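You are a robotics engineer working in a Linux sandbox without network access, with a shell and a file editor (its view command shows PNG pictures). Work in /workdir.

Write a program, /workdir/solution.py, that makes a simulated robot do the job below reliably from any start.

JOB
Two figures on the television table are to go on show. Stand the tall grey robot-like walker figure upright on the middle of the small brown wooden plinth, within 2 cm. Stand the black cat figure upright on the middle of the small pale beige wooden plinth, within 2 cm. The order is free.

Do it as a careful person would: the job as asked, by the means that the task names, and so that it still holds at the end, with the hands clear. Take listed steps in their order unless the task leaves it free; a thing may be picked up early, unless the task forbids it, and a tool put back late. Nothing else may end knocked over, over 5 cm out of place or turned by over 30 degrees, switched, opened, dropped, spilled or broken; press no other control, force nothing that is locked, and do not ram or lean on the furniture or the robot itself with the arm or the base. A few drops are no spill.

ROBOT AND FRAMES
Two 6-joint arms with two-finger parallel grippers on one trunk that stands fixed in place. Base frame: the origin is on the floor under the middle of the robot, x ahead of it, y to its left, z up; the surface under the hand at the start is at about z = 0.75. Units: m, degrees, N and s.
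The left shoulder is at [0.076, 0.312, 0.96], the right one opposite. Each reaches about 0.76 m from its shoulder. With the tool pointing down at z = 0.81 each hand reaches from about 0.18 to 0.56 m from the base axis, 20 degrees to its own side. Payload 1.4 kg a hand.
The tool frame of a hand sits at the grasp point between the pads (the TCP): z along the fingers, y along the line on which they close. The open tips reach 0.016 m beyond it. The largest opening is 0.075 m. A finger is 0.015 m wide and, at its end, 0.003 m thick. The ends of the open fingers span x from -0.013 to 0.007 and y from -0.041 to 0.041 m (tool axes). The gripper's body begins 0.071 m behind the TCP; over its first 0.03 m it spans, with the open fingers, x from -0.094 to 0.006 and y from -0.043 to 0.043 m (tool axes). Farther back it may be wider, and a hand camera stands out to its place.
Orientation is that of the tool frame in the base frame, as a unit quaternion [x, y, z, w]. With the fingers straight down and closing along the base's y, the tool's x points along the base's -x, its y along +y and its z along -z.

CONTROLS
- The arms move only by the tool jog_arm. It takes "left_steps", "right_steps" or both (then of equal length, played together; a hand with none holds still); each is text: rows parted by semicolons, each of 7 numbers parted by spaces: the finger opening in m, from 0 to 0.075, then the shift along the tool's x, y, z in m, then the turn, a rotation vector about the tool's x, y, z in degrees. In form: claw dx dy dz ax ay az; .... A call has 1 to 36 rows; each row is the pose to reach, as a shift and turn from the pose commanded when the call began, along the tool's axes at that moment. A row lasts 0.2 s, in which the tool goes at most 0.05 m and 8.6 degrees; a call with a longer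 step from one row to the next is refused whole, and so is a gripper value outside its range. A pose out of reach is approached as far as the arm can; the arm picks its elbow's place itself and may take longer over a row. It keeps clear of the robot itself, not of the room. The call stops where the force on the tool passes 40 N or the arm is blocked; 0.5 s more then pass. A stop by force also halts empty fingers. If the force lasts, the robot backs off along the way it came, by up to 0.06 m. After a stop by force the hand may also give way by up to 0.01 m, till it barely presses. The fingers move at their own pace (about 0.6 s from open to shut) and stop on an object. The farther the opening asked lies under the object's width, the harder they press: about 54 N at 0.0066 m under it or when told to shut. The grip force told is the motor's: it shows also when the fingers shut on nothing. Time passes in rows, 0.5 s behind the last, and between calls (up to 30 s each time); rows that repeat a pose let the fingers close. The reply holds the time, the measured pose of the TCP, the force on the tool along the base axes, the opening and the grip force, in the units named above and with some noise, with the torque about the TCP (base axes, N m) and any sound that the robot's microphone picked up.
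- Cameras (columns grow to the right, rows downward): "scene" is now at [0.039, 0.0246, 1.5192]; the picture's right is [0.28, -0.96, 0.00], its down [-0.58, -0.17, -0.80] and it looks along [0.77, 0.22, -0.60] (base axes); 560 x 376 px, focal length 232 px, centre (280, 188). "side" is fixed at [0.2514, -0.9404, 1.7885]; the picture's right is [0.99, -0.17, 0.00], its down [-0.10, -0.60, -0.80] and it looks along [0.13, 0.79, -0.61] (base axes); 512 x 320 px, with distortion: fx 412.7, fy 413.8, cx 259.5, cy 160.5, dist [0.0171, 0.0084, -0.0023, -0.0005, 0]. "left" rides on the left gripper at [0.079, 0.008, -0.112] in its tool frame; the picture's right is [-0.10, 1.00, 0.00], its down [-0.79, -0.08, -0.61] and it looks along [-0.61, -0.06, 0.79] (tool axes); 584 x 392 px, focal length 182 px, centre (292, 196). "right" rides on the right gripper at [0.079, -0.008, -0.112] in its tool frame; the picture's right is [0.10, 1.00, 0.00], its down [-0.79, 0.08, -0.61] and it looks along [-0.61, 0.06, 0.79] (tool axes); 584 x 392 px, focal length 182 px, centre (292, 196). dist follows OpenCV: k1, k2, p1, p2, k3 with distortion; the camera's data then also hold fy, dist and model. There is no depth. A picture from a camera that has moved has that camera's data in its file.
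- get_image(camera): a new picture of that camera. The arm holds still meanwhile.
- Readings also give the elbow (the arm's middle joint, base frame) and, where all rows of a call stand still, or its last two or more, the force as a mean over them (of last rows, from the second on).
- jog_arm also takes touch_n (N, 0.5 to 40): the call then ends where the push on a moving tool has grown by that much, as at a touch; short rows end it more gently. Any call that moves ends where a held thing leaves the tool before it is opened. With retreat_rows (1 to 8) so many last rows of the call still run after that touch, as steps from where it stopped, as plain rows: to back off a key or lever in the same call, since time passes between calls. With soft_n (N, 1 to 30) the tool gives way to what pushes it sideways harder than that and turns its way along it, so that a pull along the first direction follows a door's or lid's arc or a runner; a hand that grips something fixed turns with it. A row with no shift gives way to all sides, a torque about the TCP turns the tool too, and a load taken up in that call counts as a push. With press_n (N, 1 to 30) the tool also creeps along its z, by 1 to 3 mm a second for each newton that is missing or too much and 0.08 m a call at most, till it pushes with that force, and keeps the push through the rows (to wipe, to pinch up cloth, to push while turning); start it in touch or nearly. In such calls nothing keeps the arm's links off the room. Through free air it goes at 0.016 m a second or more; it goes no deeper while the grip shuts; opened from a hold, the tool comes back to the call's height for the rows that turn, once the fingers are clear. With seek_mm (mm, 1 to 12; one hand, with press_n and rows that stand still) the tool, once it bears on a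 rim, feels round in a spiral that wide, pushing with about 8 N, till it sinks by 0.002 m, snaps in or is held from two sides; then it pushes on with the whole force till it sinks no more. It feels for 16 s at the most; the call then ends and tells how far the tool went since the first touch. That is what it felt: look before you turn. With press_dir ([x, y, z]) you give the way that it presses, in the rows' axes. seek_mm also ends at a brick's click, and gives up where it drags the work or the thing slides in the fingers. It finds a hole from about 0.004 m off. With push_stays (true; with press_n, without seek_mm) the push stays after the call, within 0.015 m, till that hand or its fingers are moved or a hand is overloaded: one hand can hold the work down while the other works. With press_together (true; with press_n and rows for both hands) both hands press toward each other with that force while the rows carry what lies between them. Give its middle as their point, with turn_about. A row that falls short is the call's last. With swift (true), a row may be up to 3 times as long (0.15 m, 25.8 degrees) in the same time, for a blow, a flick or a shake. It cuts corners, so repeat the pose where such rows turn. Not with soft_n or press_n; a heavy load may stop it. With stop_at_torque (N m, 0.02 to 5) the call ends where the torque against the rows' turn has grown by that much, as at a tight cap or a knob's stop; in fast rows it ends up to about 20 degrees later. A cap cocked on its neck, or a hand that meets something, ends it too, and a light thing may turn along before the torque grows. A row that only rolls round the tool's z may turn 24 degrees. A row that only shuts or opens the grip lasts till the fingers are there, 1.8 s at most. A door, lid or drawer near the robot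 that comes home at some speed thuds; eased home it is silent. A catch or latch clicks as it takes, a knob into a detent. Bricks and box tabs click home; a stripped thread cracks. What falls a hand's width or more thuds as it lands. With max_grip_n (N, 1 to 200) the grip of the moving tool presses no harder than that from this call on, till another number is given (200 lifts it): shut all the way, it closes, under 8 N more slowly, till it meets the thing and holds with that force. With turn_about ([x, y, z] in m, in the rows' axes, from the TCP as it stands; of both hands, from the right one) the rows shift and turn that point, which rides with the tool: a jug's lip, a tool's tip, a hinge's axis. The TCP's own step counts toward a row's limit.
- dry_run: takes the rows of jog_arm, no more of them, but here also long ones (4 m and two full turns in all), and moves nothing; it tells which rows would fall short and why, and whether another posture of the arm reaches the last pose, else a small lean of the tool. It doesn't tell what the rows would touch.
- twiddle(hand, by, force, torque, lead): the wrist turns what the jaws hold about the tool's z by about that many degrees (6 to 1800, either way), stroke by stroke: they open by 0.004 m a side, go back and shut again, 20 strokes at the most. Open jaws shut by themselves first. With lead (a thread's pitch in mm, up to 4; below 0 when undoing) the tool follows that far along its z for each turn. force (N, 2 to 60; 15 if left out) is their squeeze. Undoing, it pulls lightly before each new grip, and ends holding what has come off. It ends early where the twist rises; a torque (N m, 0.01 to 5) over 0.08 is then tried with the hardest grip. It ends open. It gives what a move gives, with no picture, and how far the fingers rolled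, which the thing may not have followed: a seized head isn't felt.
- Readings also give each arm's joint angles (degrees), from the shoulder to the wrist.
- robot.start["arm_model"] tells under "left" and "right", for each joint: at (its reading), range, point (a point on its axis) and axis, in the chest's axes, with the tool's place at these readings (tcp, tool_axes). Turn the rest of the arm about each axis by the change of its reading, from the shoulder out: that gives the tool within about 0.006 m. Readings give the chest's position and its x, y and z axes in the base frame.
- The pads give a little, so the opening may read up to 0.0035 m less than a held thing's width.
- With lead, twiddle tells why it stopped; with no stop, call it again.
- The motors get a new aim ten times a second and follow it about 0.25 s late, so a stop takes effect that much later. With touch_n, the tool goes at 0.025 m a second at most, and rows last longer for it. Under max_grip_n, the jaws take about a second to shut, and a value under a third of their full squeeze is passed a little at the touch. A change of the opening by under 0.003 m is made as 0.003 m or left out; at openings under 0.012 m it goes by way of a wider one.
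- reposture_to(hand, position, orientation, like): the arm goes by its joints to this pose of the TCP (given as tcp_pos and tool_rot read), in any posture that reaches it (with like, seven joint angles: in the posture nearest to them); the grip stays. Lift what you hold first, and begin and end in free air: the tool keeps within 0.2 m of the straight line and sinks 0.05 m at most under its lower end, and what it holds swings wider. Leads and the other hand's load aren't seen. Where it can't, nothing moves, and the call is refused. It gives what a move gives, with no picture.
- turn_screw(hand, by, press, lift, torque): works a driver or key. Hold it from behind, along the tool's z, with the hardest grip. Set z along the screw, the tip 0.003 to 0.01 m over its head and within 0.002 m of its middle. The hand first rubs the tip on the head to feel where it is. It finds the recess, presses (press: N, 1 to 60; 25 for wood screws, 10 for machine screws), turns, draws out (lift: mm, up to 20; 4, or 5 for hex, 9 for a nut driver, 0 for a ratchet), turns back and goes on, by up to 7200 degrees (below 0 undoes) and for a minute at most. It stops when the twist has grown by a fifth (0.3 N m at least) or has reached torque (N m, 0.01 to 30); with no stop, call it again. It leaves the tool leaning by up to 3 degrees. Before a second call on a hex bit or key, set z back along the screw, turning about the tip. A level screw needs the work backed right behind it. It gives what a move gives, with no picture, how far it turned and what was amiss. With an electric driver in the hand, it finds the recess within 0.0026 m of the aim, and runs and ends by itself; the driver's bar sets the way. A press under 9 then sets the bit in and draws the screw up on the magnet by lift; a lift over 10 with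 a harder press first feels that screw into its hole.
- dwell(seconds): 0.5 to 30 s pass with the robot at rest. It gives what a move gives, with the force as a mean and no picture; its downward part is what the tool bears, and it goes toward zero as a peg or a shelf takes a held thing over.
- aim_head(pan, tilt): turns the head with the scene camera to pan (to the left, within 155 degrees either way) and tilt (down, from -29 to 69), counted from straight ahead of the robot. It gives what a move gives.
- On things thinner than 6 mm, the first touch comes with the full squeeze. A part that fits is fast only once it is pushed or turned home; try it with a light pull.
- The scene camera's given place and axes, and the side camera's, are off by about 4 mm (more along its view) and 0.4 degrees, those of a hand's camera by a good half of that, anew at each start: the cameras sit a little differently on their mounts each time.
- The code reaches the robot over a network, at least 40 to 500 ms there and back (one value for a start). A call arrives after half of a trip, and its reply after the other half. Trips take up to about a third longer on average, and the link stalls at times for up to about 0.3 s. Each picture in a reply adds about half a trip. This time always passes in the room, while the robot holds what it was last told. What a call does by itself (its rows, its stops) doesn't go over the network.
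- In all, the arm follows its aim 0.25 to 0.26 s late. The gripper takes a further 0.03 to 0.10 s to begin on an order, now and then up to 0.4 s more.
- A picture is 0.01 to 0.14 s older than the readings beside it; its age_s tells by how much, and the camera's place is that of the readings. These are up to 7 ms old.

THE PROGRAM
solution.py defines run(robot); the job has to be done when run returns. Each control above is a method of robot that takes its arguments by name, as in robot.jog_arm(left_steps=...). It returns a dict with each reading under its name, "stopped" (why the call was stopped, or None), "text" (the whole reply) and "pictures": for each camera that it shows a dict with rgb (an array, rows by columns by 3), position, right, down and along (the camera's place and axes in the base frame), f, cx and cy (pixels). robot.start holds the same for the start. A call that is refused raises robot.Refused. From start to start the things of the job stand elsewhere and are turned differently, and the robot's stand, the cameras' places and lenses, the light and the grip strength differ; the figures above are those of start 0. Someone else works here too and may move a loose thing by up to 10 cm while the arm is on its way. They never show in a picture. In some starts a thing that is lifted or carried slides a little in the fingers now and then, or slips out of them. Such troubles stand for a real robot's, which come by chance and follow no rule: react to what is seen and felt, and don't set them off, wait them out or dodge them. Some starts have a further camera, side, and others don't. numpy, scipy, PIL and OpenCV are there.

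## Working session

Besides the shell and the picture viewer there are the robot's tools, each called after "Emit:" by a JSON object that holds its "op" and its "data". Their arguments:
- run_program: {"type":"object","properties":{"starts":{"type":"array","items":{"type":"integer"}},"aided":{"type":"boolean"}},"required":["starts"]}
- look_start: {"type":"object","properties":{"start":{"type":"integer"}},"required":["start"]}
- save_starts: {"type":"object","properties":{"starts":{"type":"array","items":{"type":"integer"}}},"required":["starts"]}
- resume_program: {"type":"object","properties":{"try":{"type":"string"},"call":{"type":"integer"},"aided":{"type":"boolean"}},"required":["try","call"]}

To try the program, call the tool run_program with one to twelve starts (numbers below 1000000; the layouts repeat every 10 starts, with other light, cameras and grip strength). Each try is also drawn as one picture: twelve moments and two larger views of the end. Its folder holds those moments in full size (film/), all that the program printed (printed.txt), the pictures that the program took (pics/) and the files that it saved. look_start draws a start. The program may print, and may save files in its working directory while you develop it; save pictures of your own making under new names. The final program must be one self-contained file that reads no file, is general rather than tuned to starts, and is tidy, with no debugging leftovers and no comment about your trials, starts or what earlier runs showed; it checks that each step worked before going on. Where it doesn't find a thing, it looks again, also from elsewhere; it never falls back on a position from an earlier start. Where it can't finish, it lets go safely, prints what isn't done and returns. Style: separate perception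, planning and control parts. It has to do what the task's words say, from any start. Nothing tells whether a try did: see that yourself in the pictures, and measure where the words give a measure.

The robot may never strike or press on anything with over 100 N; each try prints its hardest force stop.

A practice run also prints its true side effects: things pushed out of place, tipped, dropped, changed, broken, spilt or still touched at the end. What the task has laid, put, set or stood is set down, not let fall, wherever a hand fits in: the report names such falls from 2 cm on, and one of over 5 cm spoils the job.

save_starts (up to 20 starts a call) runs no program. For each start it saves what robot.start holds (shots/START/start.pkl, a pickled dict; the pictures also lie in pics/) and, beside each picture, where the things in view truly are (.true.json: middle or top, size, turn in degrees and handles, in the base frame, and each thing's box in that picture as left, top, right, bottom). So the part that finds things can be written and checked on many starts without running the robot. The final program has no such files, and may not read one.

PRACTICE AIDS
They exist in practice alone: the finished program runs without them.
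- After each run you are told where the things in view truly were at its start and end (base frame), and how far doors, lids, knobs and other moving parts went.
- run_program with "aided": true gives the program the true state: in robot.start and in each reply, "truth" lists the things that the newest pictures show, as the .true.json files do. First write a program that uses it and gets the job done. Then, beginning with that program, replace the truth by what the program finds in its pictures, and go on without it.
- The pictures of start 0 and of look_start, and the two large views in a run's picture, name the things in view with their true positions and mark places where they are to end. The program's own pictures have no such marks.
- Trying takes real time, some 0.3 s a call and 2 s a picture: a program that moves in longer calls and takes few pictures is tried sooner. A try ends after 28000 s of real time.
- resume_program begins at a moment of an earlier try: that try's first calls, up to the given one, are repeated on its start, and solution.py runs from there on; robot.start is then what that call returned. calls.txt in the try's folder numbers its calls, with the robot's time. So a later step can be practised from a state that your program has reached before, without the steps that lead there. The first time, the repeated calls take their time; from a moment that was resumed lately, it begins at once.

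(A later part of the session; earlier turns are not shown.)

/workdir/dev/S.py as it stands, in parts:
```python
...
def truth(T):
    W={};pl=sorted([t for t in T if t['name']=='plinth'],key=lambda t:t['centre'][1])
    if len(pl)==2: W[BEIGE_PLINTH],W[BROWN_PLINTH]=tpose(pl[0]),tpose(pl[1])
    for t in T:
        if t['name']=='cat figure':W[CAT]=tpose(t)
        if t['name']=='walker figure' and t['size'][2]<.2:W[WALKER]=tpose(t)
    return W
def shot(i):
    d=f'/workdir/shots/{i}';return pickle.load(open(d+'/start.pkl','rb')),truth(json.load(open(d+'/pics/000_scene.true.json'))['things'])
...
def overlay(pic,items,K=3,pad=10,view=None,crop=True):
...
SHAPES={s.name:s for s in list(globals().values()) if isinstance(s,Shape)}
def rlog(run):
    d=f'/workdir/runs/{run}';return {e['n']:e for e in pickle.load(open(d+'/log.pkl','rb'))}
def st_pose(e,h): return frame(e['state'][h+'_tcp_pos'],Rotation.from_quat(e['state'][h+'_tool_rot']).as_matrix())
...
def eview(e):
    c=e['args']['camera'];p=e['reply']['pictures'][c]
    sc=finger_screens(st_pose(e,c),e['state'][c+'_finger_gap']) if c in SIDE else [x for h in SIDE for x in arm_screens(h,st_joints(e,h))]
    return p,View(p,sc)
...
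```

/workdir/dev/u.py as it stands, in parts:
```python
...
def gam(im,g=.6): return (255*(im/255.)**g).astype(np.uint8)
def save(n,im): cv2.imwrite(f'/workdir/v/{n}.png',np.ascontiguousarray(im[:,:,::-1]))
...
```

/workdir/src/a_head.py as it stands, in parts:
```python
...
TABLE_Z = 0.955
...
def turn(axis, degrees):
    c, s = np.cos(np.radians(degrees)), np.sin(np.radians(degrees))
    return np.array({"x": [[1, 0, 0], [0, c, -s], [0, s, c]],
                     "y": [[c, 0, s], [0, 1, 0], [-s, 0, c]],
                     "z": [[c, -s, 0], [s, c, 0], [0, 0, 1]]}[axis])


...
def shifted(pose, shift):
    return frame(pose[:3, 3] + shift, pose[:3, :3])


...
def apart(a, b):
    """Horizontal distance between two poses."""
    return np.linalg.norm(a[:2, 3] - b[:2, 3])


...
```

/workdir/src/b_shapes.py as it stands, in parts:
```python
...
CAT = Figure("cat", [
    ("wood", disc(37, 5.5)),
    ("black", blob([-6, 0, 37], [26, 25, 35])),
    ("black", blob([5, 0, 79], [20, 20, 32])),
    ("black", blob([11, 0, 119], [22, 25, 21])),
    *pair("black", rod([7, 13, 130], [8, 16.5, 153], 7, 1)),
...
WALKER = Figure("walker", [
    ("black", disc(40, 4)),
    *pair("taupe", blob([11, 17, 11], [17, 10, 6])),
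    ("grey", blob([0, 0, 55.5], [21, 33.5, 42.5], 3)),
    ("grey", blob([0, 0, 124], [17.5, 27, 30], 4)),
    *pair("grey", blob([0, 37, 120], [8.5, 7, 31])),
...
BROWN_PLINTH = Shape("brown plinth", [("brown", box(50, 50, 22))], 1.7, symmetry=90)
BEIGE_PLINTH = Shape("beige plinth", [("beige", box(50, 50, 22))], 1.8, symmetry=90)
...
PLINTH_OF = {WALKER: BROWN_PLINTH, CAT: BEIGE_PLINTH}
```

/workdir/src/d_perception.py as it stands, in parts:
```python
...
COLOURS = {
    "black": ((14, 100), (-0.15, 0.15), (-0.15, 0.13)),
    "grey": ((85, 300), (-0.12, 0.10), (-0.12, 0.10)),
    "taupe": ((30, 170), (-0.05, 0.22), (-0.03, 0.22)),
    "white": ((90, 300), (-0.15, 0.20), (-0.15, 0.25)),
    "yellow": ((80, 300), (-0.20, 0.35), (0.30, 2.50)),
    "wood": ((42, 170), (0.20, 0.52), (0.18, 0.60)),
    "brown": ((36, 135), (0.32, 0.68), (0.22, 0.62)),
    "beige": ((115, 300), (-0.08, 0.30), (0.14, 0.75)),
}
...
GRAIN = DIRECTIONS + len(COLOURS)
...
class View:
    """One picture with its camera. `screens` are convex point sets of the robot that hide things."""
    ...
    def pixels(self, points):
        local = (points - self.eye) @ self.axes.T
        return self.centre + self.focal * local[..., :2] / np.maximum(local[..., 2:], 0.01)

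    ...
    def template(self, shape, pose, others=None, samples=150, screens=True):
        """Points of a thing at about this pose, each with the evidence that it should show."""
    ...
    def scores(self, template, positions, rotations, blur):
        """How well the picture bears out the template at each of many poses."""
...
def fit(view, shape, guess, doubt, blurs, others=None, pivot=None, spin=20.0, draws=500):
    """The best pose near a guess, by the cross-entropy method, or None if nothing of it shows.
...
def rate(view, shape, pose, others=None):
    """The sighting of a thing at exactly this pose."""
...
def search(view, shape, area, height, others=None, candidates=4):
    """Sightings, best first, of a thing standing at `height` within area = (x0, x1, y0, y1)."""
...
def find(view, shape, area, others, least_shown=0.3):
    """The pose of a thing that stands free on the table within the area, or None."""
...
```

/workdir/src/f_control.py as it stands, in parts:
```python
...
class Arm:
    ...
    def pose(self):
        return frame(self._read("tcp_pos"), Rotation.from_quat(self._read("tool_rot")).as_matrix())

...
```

```bash
cd /workdir/dev; cat > sl.py <<'E'
from S import *
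# true head position relative to TCP (base axes) while holding
for r in sys.argv[1:]:
    L=rlog(r);cur=None;print(r)
    for n,e in L.items():
        if e['control']!='jog_arm': continue
        h=[k for k in e['args'] if k.endswith('_steps')][0][:-6];op=float(e['args'][h+'_steps'].split()[0])
        if op>.06:
            if cur: print('  ',' '.join(cur));cur=None
            continue
        nm='cat figure' if op>.03 else 'walker figure'
        t=[x for x in e['reply'].get('truth',[]) if x['name']==nm and x['size'][2]<.2]
        cur=cur or [nm[:3]+'#%d'%n]
        if t: cur.append('%.0f/%.1f%s'%(1000*(e['state'][h+'_tcp_pos'][2]-t[0]['centre'][2]),1000*e['state'][h+'_finger_gap'],'!' if e['reply']['stopped'] else ''))
E
python3 sl.py 015_start13 015_start1 015_start12 012_start1 015_start14| cut -c1-330; grep -h "head in hand" ../runs/015_start13/trace.txt | cut -c1-100
```

```text
015_start13
   cat#22 39/47.7 41/47.7 75/35.9!
   cat#50 38/46.6 38/46.6 86/35.9!
   cat#79 36/46.6 37/46.6 84/35.9!
   wal#109 82/32.3 84/32.3 130/26.5!
   wal#136 76/32.1 78/32.1 79/32.1 78/32.1 149/26.7!
   wal#165 81/32.3 83/32.3 84/32.3 83/32.3 87/31.5 87/31.5 141/26.2!
   wal#203 78/31.7 81/31.7 80/31.7 81/31.7 80/31.7 81/31.7 80/31.7 80/31.7 79/31.7 80/31.7 80/31.7 80/31.7 80/31.7 79/31.7
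   cat#254 40/46.4 41/46.4 41/46.4 41/46.4 41/46.4 41/46.4 41/46.4 41/46.4 41/46.4 42/46.4 42/46.4 41/46.4 41/46.4 41/46.4 40/46.4
015_start1
   cat#25 36/48.3 36/48.3 36/48.3 77/49.8 82/36.0!
   cat#60 36/48.3 37/48.3 37/48.3 38/48.3 37/48.3 37/48.3 37/48.3 37/48.3 37/48.3 37/48.3 37/48.3 37/48.3 36/48.3
   wal#111 90/34.5 92/34.5 93/34.5 93/34.5 93/34.5 91/34.5 92/34.5 91/34.5 89/34.5 89/34.5 88/34.5 88/34.5 89/34.5 88/34.5 88/34.5 88/34.5 88/34.5 87/34.5
015_start12
   cat#25 38/44.6 38/44.6 39/44.6 39/44.6 86/36.0!
   wal#53 88/33.7 90/33.7 91/33.7 91/33.7 91/33.7 89/33.7 90/33.7 90/33.7 90/33.7 90/33.7 89/33.7 89/33.7 89/32.8 89/32.0 89/31.9 89/31.9 89/31.9 89/31.9 87/31.9
012_start1
   wal#22 16/48.0 42/48.0 61/48.0 64/48.0 58/48.0 63/48.0 61/48.0 52/48.0 55/48.0 52/48.0 46/48.0 43/48.0 42/48.0 38/48.0 38/48.0 37/48.0 37/48.0
   wal#85 95/34.8 105/35.7 104/32.4! 104/32.4 105/32.4 105/32.4 105/32.4
   wal#115 89/33.9 91/33.9 91/33.9 225/0.0!
015_start14
   wal#25 83/33.3 85/33.3 85/33.3 85/33.3 84/33.3 84/33.3 83/33.3 82/33.3 82/33.0 82/33.0 82/33.0 83/33.0 83/33.0 83/33.0 81/33.0
   cat#85 30/48.1 30/48.1 30/48.1 30/48.1 30/48.1 31/48.1 32/48.1 32/48.1 32/48.1 32/48.1 31/48.1 31/48.1 30/48.1
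#142 t179   look (2 calls) head in hand [-4 1 -8] gap 32.1 foot [672 103 978] lean 0.4 err [6 1 2] t
#171 t216   look (2 calls) head in hand [3 1 -4] gap 32.3 foot [627 128 978] lean 0.7 err [1 2 2] ti
#174 t218   look (2 calls) head in hand [6 0 -6] gap 31.5 foot [589 149 982] lean 0.4 err [2 2 6] ti
#177 t220   look (2 calls) head in hand [6 -1 -7] gap 31.5 foot [560 170 982] lean 0.1 err [2 4 6] t
#208 t255   look (2 calls) head in hand [3 1 -9] gap 31.7 foot [530 183 977] lean 0.8 err [3 3 2] ti
#211 t257   look (2 calls) head in hand [3 1 -9] gap 31.7 foot [503 196 997] lean 0.2 err [3 2 2] ti
#214 t258   look (2 calls) head in hand [1 0 -6] gap 31.7 foot [477 220 994] lean 0.1 err [4 4 2] ti
#217 t260   look (2 calls) head in hand [3 1 -9] gap 31.7 foot [450 236 997] lean 0.4 err [1 3 2] ti
#220 t262   look (2 calls) head in hand [1 -0 -7] gap 31.7 foot [425 250 996] lean 0.2 err [2 3 1] t
#223 t264   look (2 calls) head in hand [1 0 -6] gap 31.7 foot [423 255 987] lean 0.4 err [0 2 1] ti
#231 t270   look (2 calls) head in hand [2 -0 -8] gap 31.7 foot [428 256 977] lean 0.2 err [3 2 -0] 
#260 t303   look (2 calls) head in hand [-5 1 -6] gap 46.4 foot [487 -11 991] lean 0.2 err [5 0 1] t
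#263 t305   look (2 calls) head in hand [-5 3 -5] gap 46.4 foot [470 8 995] lean 0.2 err [5 -0 1] ti
#266 t306   look (2 calls) head in hand [-5 2 -5] gap 46.4 foot [456 25 996] lean 0.4 err [7 1 1] ti
#269 t308   look (2 calls) head in hand [-6 2 -5] gap 46.4 foot [438 46 999] lean 0.6 err [5 1 1] ti
#272 t310   look (2 calls) head in hand [-5 2 -6] gap 46.4 foot [424 62 995] lean 0.4 err [4 0 1] ti
#281 t317   look (2 calls) head in hand [-5 3 -6] gap 46.4 foot [426 63 977] lean 0.4 err [5 1 0] ti
```

```bash
cd /workdir/dev; cat > t1.py <<'E'
from S import *
L=rlog('015_start13')
ims=[]
for n in (21,23,254,255,259):
    e=L[n]
    if e['control']!='get_image': continue
    c=e['args']['camera'];im=e['reply']['pictures'][c]['rgb']
    if c!='scene': ims.append(cv2.resize(gam(im[::-1,::-1][90:330,172:412],.6),None,fx=2.5,fy=2.5,interpolation=cv2.INTER_CUBIC))
print(len(ims))
save(np.hstack(ims[:2]),'fing') if save.__code__.co_varnames[0]!='name' else save('fing',np.hstack(ims[:2]))
E
python3 t1.py; grep -n "def " u.py; ls ../runs/015_start13/film
```

```text
4
5:def load(d): return pickle.load(open(f'/workdir/runs/{d}/log.pkl','rb'))
6:def proj(c,P):
9:def tile(ims,n):
14:def gam(im,g=.6): return (255*(im/255.)**g).astype(np.uint8)
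15:def save(n,im): cv2.imwrite(f'/workdir/v/{n}.png',np.ascontiguousarray(im[:,:,::-1]))
16:def rect(c,ctr,px=3000,w=.06,z0=-.02,z1=.18,grid=True):
00_0s.png
01_31s.png
02_66s.png
03_118s.png
04_164s.png
05_204s.png
06_233s.png
07_255s.png
08_263s.png
09_293s.png
10_309s.png
11_329s.pngTraceback (most recent call last):
  File "/workdir/dev/t1.py", line 10, in <module>
    save(np.hstack(ims[:2]),'fing') if save.__code__.co_varnames[0]!='name' else save('fing',np.hstack(ims[:2]))
    ~~~~^^^^^^^^^^^^^^^^^^^^^^^^^^^
  File "/workdir/dev/u.py", line 15, in save
    def save(n,im): cv2.imwrite(f'/workdir/v/{n}.png',np.ascontiguousarray(im[:,:,::-1]))
                                                                           ~~^^^^^^^^^^
TypeError: string indices must be integers, not 'tuple'
```

View /workdir/v/fing.png

```text
The path /workdir/v/fing.png does not exist. Please provide a valid path.
```

```bash
cd /workdir/dev; sed -i '$d' t1.py; cat >> t1.py <<'E'
f=cv2.imread('../runs/015_start13/film/11_329s.png')[:,:,::-1];print(f.shape)
c=cv2.resize(gam(f[int(f.shape[0]*.2):int(f.shape[0]*.8),:int(f.shape[1]*.3)],.6),(500,600),interpolation=cv2.INTER_CUBIC)
save('fing',np.hstack([ims[1],ims[3],c]))
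E
python3 t1.py
```

```text
4
(400, 640, 3)
```

View /workdir/v/fing.png

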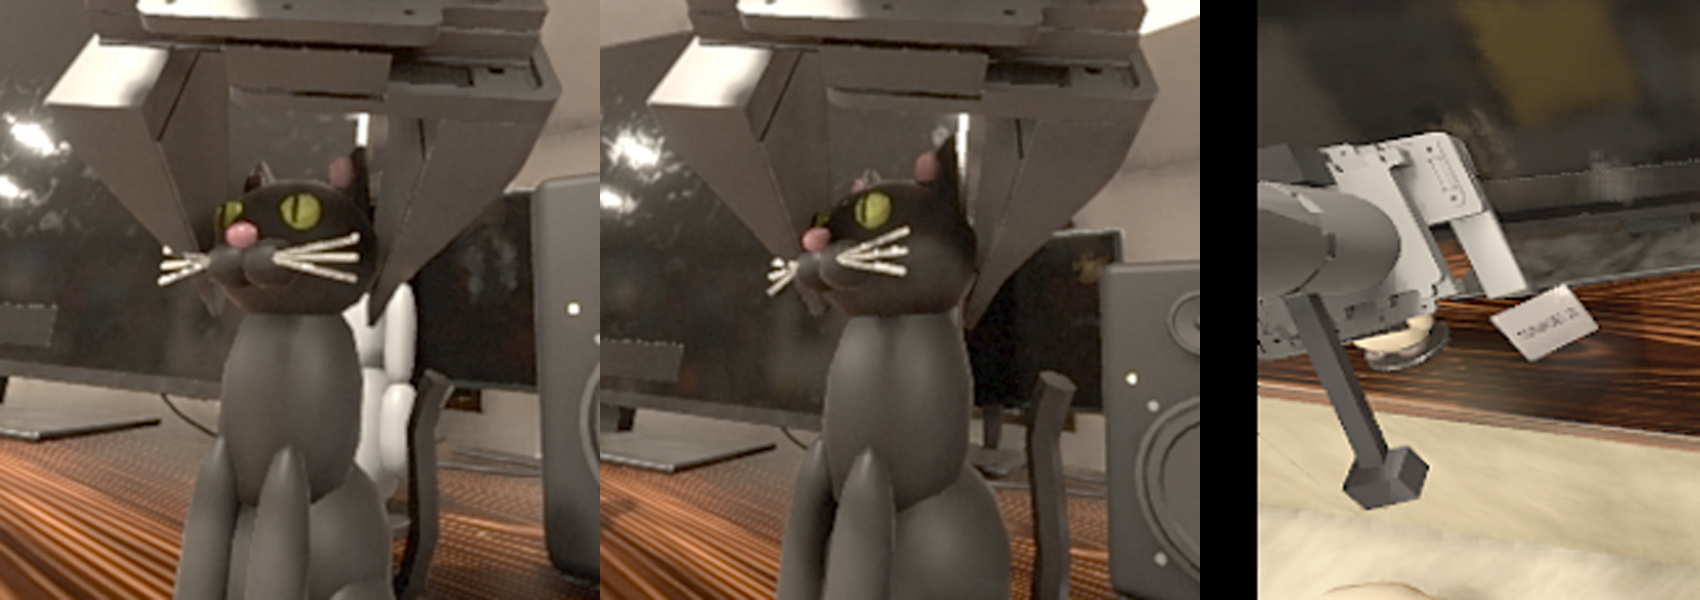

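```bash
cd /workdir/dev; cat > t1.py <<'E'
from S import *
rng=np.random.default_rng(0)
R={}
for i in (1,10,12,13,14,15,16,17,18,19):
    L=rlog('015_start%d'%i)
    es=[e for e in L.values() if e['control']=='get_image' and e['args']['camera']=='scene'][:22:2]
    for e in es:
        p,v=eview(e)
        for n,g,s,o in e['notes']:
            if 'plinth' in n and s and s[2]>.7 and o:
                sh=SHAPES[n];oth={SHAPES[k]:x for k,x in o.items()}
                def parts(pose):
                    t=v.template(sh,pose,oth)
                    f=lambda m:float(v.scores(t._replace(weights=t.weights*m),pose[None,:3,3],pose[:3,:3],0)[0])
                    return f(t.layers<12),f((t.layers>=12)&(t.layers<GRAIN)),f(t.layers==GRAIN)
                R.setdefault((n,1),[]).append((s[1],*parts(s[0]),i,e['n']))
                d=turn('z',rng.uniform(-100,100))[:,0]*rng.uniform(.06,.1)
                gq=shifted(g,d)
                if min(apart(gq,x) for x in oth.values())<.07: continue
                q=fit(v,sh,gq,[0.004,0.004,0,0,0,0],(1,0),oth,spin=5,draws=200)
                if q and q.shown>.7: R.setdefault((n,0),[]).append((q.score,*parts(q.pose),i,e['n']))
np.set_printoptions(precision=2,suppress=True,linewidth=200)
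for k,v in sorted(R.items()):
    v=np.array(v);print(k,len(v));print(v[np.argsort(v[:,0]*(1 if k[1] else -1))[:5]]); print('  edge+grain',np.percentile(v[:,1]+v[:,3],[0,5,50,95,100]))
E
python3 t1.py
```

```text
('beige plinth', 0) 35
[[ 0.3   1.48 -0.06 -0.41 17.   32.  ]
 [ 0.24  1.08 -0.   -0.29 12.   77.  ]
 [ 0.21  1.   -0.01 -0.29 12.   64.  ]
 [ 0.17  0.96 -0.04 -0.34  1.   52.  ]
 [ 0.17  0.97 -0.   -0.41  1.   30.  ]]
  edge+grain [-0.24 -0.05  0.2   0.73  1.07]
('beige plinth', 1) 51
[[ 2.73  2.57  0.73 -0.57 12.   14.  ]
 [ 2.83  2.62  0.64 -0.43  1.   11.  ]
 [ 2.86  2.63  0.65 -0.43  1.   43.  ]
 [ 2.88  2.65  0.66 -0.43  1.   52.  ]
 [ 2.88  2.63  0.78 -0.53 10.   14.  ]]
  edge+grain [2.   2.08 2.19 2.34 2.36]
('brown plinth', 0) 36
[[ 0.57  1.32  0.08 -0.65 15.   86.  ]
 [ 0.52  1.36  0.1  -0.83  1.   43.  ]
 [ 0.49  1.42  0.07 -0.74 13.   67.  ]
 [ 0.48  1.42  0.06 -0.77 18.   38.  ]
 [ 0.47  1.26  0.14 -0.86  1.   52.  ]]
  edge+grain [0.03 0.1  0.35 0.71 0.86]
('brown plinth', 1) 56
[[  0.61   1.56   0.13  -0.47  15.    33.  ]
 [  1.81   1.86   0.61  -0.65  13.   126.  ]
 [  1.83   2.03   0.48  -0.67  10.    74.  ]
 [  1.87   1.92   0.63  -0.69  13.    96.  ]
 [  1.9    1.86   0.63  -0.59  15.    27.  ]]
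  edge+grain [1.09 1.24 1.54 1.72 1.75]
```

```bash
cd /workdir/dev; cat > t1.py <<'E'
from S import *
L=rlog('015_start15');ims=[]
for n in (27,30,33):
    e=L[n];p,v=eview(e);T=truth(e['reply']['truth']);u=v.pixels(np.array([.419,.204,.977])).astype(int)
    im=p['rgb'];print(im[u[1]-2:u[1]+3,u[0]-2:u[0]+3].mean((0,1)),im[u[1]+16:u[1]+24,u[0]-10:u[0]+10].mean((0,1)))
    ims.append(cv2.resize(gam(im[u[1]-45:u[1]+45,u[0]-45:u[0]+85],.7),None,fx=4,fy=4,interpolation=cv2.INTER_CUBIC))
save('a',np.hstack(ims))
E
python3 t1.py
```

```text
[79.8  50.6  37.08] [30.1375 21.85   16.7125]
[66.   45.88 35.64] [30.2375 22.7688 18.0938]
[64.4  45.8  35.88] [25.6875 20.8438 17.0188]
```

View /workdir/v/a.png

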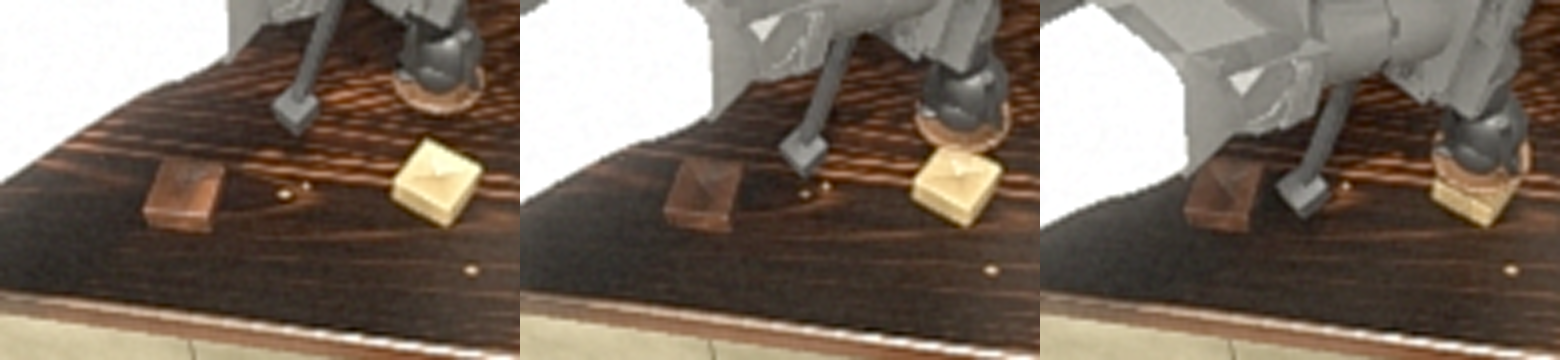

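```bash
cd /workdir/dev; cat ev1.py | head -40; cat > t1.py <<'E'
from S import *
rng=np.random.default_rng(0)
ES=[]
for i in (1,10,12,13,14,15,16,17,18,19):
    L=rlog('015_start%d'%i)
    ES+=[(i,e) for e in L.values() if e['control']=='get_image' and e['args']['camera']=='scene']
np.set_printoptions(precision=2,suppress=True,linewidth=200)
for br,be in [(COLOURS['brown'],COLOURS['beige']),(((30,135),(.2,.68),(.12,.62)),((85,300),(-.08,.36),(.1,.75))),(((34,135),(.24,.68),(.15,.62)),((70,300),(-.08,.30),(.1,.75)))]:
  COLOURS['brown'],COLOURS['beige']=br,be;R={};rng=np.random.default_rng(0)
  for i,e in ES:
    ns=[x for x in e['notes'] if 'plinth' in x[0] and x[2] and x[2][2]>.6 and x[3]]
    if not ns or (min(x[2][1]-SHAPES[x[0]].least_score for x in ns)>.2 and e['n']%4): continue
    p,v=eview(e)
    for n,g,s,o in ns:
        sh=SHAPES[n];oth={SHAPES[k]:x for k,x in o.items()}
        R.setdefault((n,1),[]).append(rate(v,sh,s[0],oth).score)
        gq=shifted(g,turn('z',rng.uniform(-100,100))[:,0]*rng.uniform(.06,.1))
        if min(apart(gq,x) for x in oth.values())<.07: continue
        q=fit(v,sh,gq,[0.004,0.004,0,0,0,0],(1,0),oth,spin=5,draws=200)
        if q and q.shown>.7: R.setdefault((n,0),[]).append(q.score)
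  for k,v in sorted(R.items()):
    v=np.sort(v);print(k,len(v),v[:6] if k[1] else v[::-1][:6],np.median(v))
E
python3 t1.py
```

```text
from S import *
from multiprocessing import Pool
def one(i):
    s,W=shot(i);v=View(s['pictures']['scene']);out={};t0=time.time();known={}
    for sh in(CAT,WALKER,BEIGE_PLINTH,BROWN_PLINTH):
        f=search(v,sh,(.3,.8,-.4,.55),TABLE_Z,known)
        good=[x for x in f if apart(x.pose,W[sh])<.03];bad=[x for x in f if apart(x.pose,W[sh])>=.03]
        g=good[0] if good else None
        if g: known[sh]=g.pose
        e=(g.pose[:2,3]-W[sh][:2,3])*1000 if g else [np.nan]*2
        dy=(heading(g.pose[:3,0])-heading(W[sh][:3,0])+sh.symmetry/2)%sh.symmetry-sh.symmetry/2 if g else np.nan
        out[sh.name]=[g.score if g else 0,bad[0].score if bad else 0,*e,dy]
    return out,time.time()-t0
if __name__=='__main__':
    with Pool(2) as p:R=p.map(one,SHOTS[:int(sys.argv[1])])
    np.set_printoptions(precision=2);print('time',np.mean([r[1] for r in R]))
    com=np.nanmean([[r[0][k][2:4] for k in r[0]] for r in R],1)
    for k in R[0][0]:
        a=np.array([r[0][k] for r in R]);pc=lambda v:np.nanpercentile(v,[0,10,50,90,100])
        print(k,'true',pc(a[:,0]),'false',pc(a[:,1]),'margin',(a[:,0]-a[:,1]).min().round(2),'worst',[SHOTS[j] for j in np.argsort(a[:,0]-a[:,1])[:4]])
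        print('   err mean',np.nanmean(a[:,2:4],0),'sd',np.nanstd(a[:,2:4],0),'rel sd',np.nanstd(a[:,2:4]-com,0),'yaw',pc(abs(a[:,4])),[SHOTS[j] for j in np.flatnonzero(abs(a[:,4])>25)])
('beige plinth', 0) 28 [0.2  0.19 0.16 0.15 0.12 0.12] 0.07012016698718071
('beige plinth', 1) 37 [2.81 2.84 2.88 2.88 2.89 2.92] 2.9818689823150635
('brown plinth', 0) 27 [0.6  0.58 0.46 0.43 0.38 0.32] 0.19889791309833527
('brown plinth', 1) 37 [0.61 0.78 0.8  1.01 1.54 1.68] 2.177147626876831
('beige plinth', 0) 28 [0.25 0.21 0.17 0.13 0.12 0.12] 0.078351229429245
('beige plinth', 1) 37 [2.92 2.95 2.96 2.98 2.99 3.  ] 3.049347162246704
('brown plinth', 0) 26 [0.92 0.75 0.74 0.69 0.43 0.41] 0.347712978720665
('brown plinth', 1) 37 [1.78 1.79 1.85 1.88 1.93 1.95] 2.3498566150665283
('beige plinth', 0) 28 [0.25 0.22 0.17 0.15 0.15 0.13] 0.07722368091344833
('beige plinth', 1) 37 [2.94 2.96 2.97 3.   3.02 3.02] 3.0801336765289307
('brown plinth', 0) 27 [0.72 0.62 0.6  0.6  0.42 0.37] 0.2851499617099762
('brown plinth', 1) 37 [1.56 1.6  1.61 1.67 1.82 1.84] 2.290146827697754
```

```bash
cd /workdir; sed -i 's/"brown": ((36, 135), (0.32, 0.68), (0.22, 0.62))/"brown": ((32, 135), (0.21, 0.68), (0.13, 0.62))/; s/"beige": ((115, 300), (-0.08, 0.30), (0.14, 0.75))/"beige": ((80, 300), (-0.08, 0.32), (0.11, 0.75))/' src/d_perception.py; cd dev; time python3 ev1.py 80
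```

```text
time 2.8998191177845003
cat true [1.31 1.4  1.68 1.88 2.  ] false [0.5  0.66 0.77 0.91 1.06] margin 0.41 worst [9, 12, 32, 52]
   err mean [ 0.34 -0.3 ] sd [6.12 4.4 ] rel sd [0.82 0.87] yaw [ 0.1   0.58  2.54  6.93 25.17] [5]
walker true [1.75 1.88 2.06 2.15 2.25] false [0.   0.24 0.75 0.94 1.28] margin 0.64 worst [6, 28, 18, 76]
   err mean [-2.09  0.42] sd [8.33 4.45] rel sd [3.09 0.85] yaw [  0.01   0.34   2.78 174.96 179.7 ] [5, 10, 12, 30, 32, 39, 44, 51, 55, 500060, 500064, 500069]
beige plinth true [2.6  2.86 3.08 3.17 3.27] false [0.52 0.55 0.64 1.18 1.43] margin 1.68 worst [10, 0, 51, 40]
   err mean [-0.09  0.35] sd [5.65 4.27] rel sd [1.35 0.75] yaw [0.01 0.14 0.57 1.48 2.56] []
brown plinth true [2.12 2.21 2.4  2.56 2.67] false [0.75 1.08 1.26 1.52 2.45] margin -0.24 worst [54, 26, 23, 500062]
   err mean [0.84 1.12] sd [5.5  4.68] rel sd [1.79 1.31] yaw [0.   0.11 0.58 1.22 2.62] []
real	2m0.149s
user	3m52.353s
sys	0m1.239s
```

```bash
cd /workdir/dev; cat > t1.py <<'E'
from S import *
ims=[]
for i in (54,26,23,500062):
    s,W=shot(i);p=s['pictures']['scene'];v=View(p)
    known={k:x for k,x in W.items() if k is not BROWN_PLINTH}
    f=search(v,BROWN_PLINTH,(.3,.8,-.4,.55),TABLE_Z,known)
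    print(i,[(round(x.score,2),round(x.shown,2),x.pose[:2,3].round(3).tolist()) for x in f])
    b=[x for x in f if apart(x.pose,W[BROWN_PLINTH])>.03][0]
    ims.append(cv2.resize(overlay(p,[(BROWN_PLINTH,b.pose)],4,pad=30),(300,300)))
save('a',np.hstack(ims))
E
python3 t1.py
```

```text
54 [(2.21, np.float64(1.0), [0.425, 0.21]), (1.59, np.float64(0.69), [0.791, -0.02]), (1.17, np.float64(0.52), [0.436, 0.023]), (1.15, np.float64(0.72), [0.423, -0.03])]
26 [(2.41, np.float64(1.0), [0.423, 0.205]), (0.44, np.float64(1.0), [0.536, 0.337])]
23 [(2.35, np.float64(1.0), [0.42, 0.251]), (1.81, np.float64(1.0), [0.771, -0.199]), (1.25, np.float64(0.78), [0.419, 0.01])]
500062 [(2.29, np.float64(1.0), [0.413, 0.203]), (1.71, np.float64(0.74), [0.773, -0.028]), (1.2, np.float64(1.0), [0.751, -0.238]), (0.81, np.float64(0.78), [0.457, 0.012])]
```

View /workdir/v/a.png

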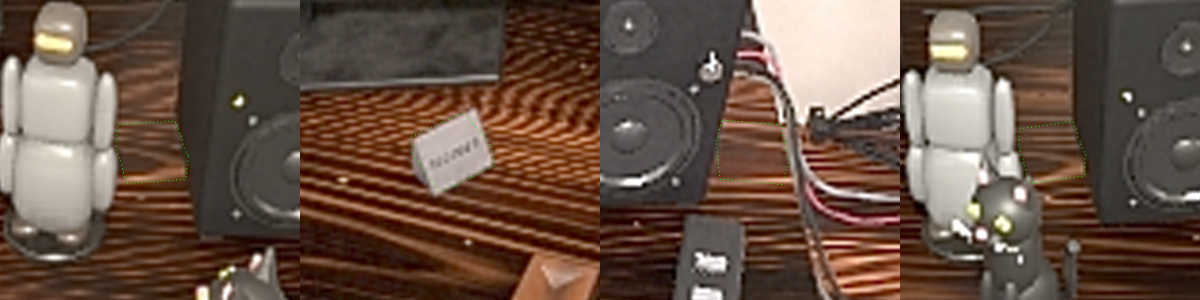

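```bash
cd /workdir/dev; sed -i 's/f=search(v,sh,(.3,.8,-.4,.55)/f=search(v,sh,(.3,.8 if isinstance(sh,Figure) else .68,-.4,.55)/' ev1.py; python3 ev1.py 80 | tail -4; cat ev2.py | head -30
```

```text
beige plinth true [2.6  2.86 3.08 3.17 3.27] false [0.52 0.55 0.65 1.18 1.43] margin 1.68 worst [10, 40, 0, 30]
   err mean [-0.09  0.35] sd [5.65 4.27] rel sd [1.35 0.75] yaw [0.01 0.14 0.57 1.48 2.56] []
brown plinth true [2.12 2.21 2.4  2.56 2.67] false [0.52 0.97 1.19 1.44 2.45] margin -0.24 worst [54, 9, 44, 16]
   err mean [0.84 1.12] sd [5.5  4.68] rel sd [1.79 1.31] yaw [0.   0.11 0.58 1.22 2.62] []
from S import *
np.set_printoptions(precision=3,suppress=True)
rng=np.random.default_rng(0)
for h in SIDE:
    for k in range(200):
        q=rng.uniform([-60,-40,30,-60,30,-80],[60,60,140,60,150,80]);r=inverse(h,forward(h,q))
        if r is None or abs(r-q).max()>1e-6: print('ik',q,r)
for i in range(10):
    s,W=shot(i);v=View(s['pictures']['scene']);dy=W[BROWN_PLINTH][1,3]-.2
    for sh,ar in((LOUDSPEAKER,(.55,.95,-.45,.45)),(CARD,(.3,.8,-.4,.55))):
        f=search(v,sh,ar,TABLE_Z,W);print('  ',sh.name,[(round(x.score,2),(x.pose[:2,3]-[0,dy]).round(3).tolist(),round(heading(x.pose[:3,0]))) for x in f[:4]])
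    W[LOUDSPEAKER]=frame([.775,-.125+dy,TABLE_Z],turn('z',6));W[CARD]=frame([.525,.33+dy,TABLE_Z],turn('z',55))
    t0=time.time();todo=[CAT,WALKER]
    while todo:
        g=plan_next(todo,W,v.eye)
        if not g: print('none');break
        f=g.figure;c=plan_carry(f,g.hand,np.linalg.inv(g.pose)@W[f],lifted(g.hand,W[f],W),W,v.eye)
        print(i,f.name,g.hand,'cost %.2f grip %.2f carry %.2f'%(g.cost,[x.cost for x in plan_grips(f,W) if np.allclose(x.pose,g.pose)][0],c.cost),'az',round(heading(g.pose[:3,2])-heading(W[f][:3,3]-shoulder(g.hand))),'pitch',round(np.degrees(np.arcsin(-g.pose[2,2]))),inverse(g.hand,g.pose).round(),'via',c.stops[0][:2,3],'%.1fs'%(time.time()-t0))
        W[f]=on_plinth(f,W);todo.remove(f)
```

```bash
cd /workdir/dev; cat > t1.py <<'E'
from S import *
for i in (54,9,44,16):
    s,W=shot(i);p=s['pictures']['scene'];v=View(p)
    known={k:x for k,x in W.items() if k is not BROWN_PLINTH}
    f=search(v,BROWN_PLINTH,(.3,.68,-.4,.55),TABLE_Z,known)
    print(i,[(round(x.score,2),round(float(x.shown),2),x.pose[:2,3].round(3).tolist()) for x in f],W[CAT][:2,3],W[BEIGE_PLINTH][:2,3])
    known={}
    for sh in (CAT,WALKER,BEIGE_PLINTH): known[sh]=find(v,sh,(.3,.8,-.4,.55),known)
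    f=search(v,BROWN_PLINTH,(.3,.68,-.4,.55),TABLE_Z,known)
    print(i,[(round(x.score,2),round(float(x.shown),2),x.pose[:2,3].round(3).tolist()) for x in f])
E
python3 t1.py
```

```text
54 [(2.21, 1.0, [0.425, 0.21]), (1.17, 0.52, [0.436, 0.023]), (1.15, 0.72, [0.423, -0.03]), (0.73, 1.0, [0.438, 0.075])] [ 0.4901 -0.0864] [0.433 0.015]
54 [(2.45, 0.36, [0.445, 0.025]), (2.21, 1.0, [0.425, 0.21]), (1.16, 0.75, [0.423, -0.028]), (0.41, 0.87, [0.434, 0.079])]
9 [(2.34, 1.0, [0.425, 0.202]), (2.18, 0.28, [0.604, -0.084]), (1.26, 1.0, [0.401, -0.299])] [ 0.6085 -0.0889] [0.428 0.015]
9 [(2.34, 1.0, [0.425, 0.202]), (2.26, 0.52, [0.601, -0.084]), (1.26, 1.0, [0.401, -0.299]), (0.72, 1.0, [0.432, 0.016])]
44 [(2.25, 0.41, [0.447, 0.013]), (2.21, 1.0, [0.426, 0.203]), (1.47, 1.0, [0.415, -0.308]), (0.93, 0.67, [0.426, -0.037])] [ 0.4901 -0.0864] [0.433 0.015]
44 [(2.21, 1.0, [0.426, 0.203]), (1.47, 1.0, [0.415, -0.308]), (0.94, 0.79, [0.426, -0.037]), (0.73, 1.0, [0.439, 0.016])]
16 [(2.47, 1.0, [0.433, 0.196]), (1.11, 1.0, [0.426, -0.308]), (0.98, 0.54, [0.455, 0.018])] [ 0.5613 -0.0789] [0.446 0.023]
16 [(2.47, 1.0, [0.433, 0.196]), (1.73, 0.37, [0.56, -0.083]), (1.11, 1.0, [0.426, -0.308])]
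```

```bash
cd /workdir/dev; cat > ht.py <<'E'
from S import *
# true foot height / distance from own plinth after each move while holding
for r in sys.argv[1:]:
    L=rlog(r);cur=None;print(r);P={}
    for n,e in L.items():
        W=truth(e['reply'].get('truth') or []);P.update({k:v for k,v in W.items() if 'plinth' in k.name})
        if e['control']!='jog_arm': continue
        h=[k for k in e['args'] if k.endswith('_steps')][0][:-6];op=float(e['args'][h+'_steps'].split()[0])
        if op>.06:
            if cur: print('  ',' '.join(cur));cur=None
            continue
        fs=[f for f in (CAT,WALKER) if f in W]
        if not fs: continue
        f=min(fs,key=lambda f:apart(W[f],st_pose(e,h)))
        if apart(W[f],st_pose(e,h))>.06 or PLINTH_OF[f] not in P: continue
        cur=cur or [f.name[:3]+'#%d'%n]
        cur.append('%.0f:%.0f%s'%(1000*apart(W[f],P[PLINTH_OF[f]]),1000*(W[f][2,3]-TABLE_Z),'!' if e['reply']['stopped'] else ''))
E
python3 ht.py 015_start10 015_start14 015_start16 015_start17 015_start18 015_start19| cut -c1-250
```

```text
015_start10
   cat#25 116:0 116:0 102:28 102:36 53:44 2:43 2:27 2:24 2:22 5:23 5:23 5:23 5:23 3:25 4:35 2:36 5:34 6:26 5:23 3:23 3:23 3:23 3:23
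   wal#82 312:0 313:0 298:12 297:28 247:27 199:23 148:28 98:40 49:43 2:41 2:29 4:25 4:23 4:23 4:23 4:22 4:22
015_start14
   wal#25 311:0 311:0 299:17 246:20 201:25 147:25 100:41 50:42 2:40 3:27 2:24 2:23 3:22 3:22 3:22
   cat#85 116:0 116:0 116:25 88:34 57:38 1:37 2:27 2:25 1:22 2:22 3:22 3:22 3:22
015_start16
   wal#22 342:0 342:0 327:10 328:20 272:29 242:26 211:25 153:32 101:34 45:43 9:41 10:26 9:25 9:25 9:25 9:25
   cat#82 155:0 155:0 148:20 108:37 74:37 35:38 1:41 2:26 2:25 2:23 2:22 2:22 2:22 2:22
015_start17
   cat#26 105:0 104:0 97:28 97:39 50:40 3:39 2:37 2:34 2:25 2:23 4:22 2:22 1:22 4:22 4:22
   wal#81 311:0 311:0 297:16 296:26 248:22 197:24 146:27 103:43 49:39 2:43 4:29 2:23 2:23 3:23 3:23 3:22
015_start18
   cat#19 151:0 150:0 135:17 136:25 103:43 98:33 69:41 36:41 1:39 1:27 2:25 2:22 2:22 4:22 4:22 4:22
   wal#71 311:0 311:0 298:10 296:21 245:26 196:26 145:26 98:42 48:42 0:41 1:25 1:23 1:22 1:22 1:22 1:22 1:22
015_start19
   wal#23 311:0 311:0 299:16 296:17 244:29 201:26 148:28 101:40 49:40 2:42 2:27 1:24 2:23 2:22 2:23 2:22 2:22
   cat#81 208:0 208:0 197:16 198:23 150:31 150:30 99:33 44:38 4:40 1:41 2:32 3:30 1:32 3:34 2:29 2:26 1:24 0:22 0:22 1:23 1:23
```

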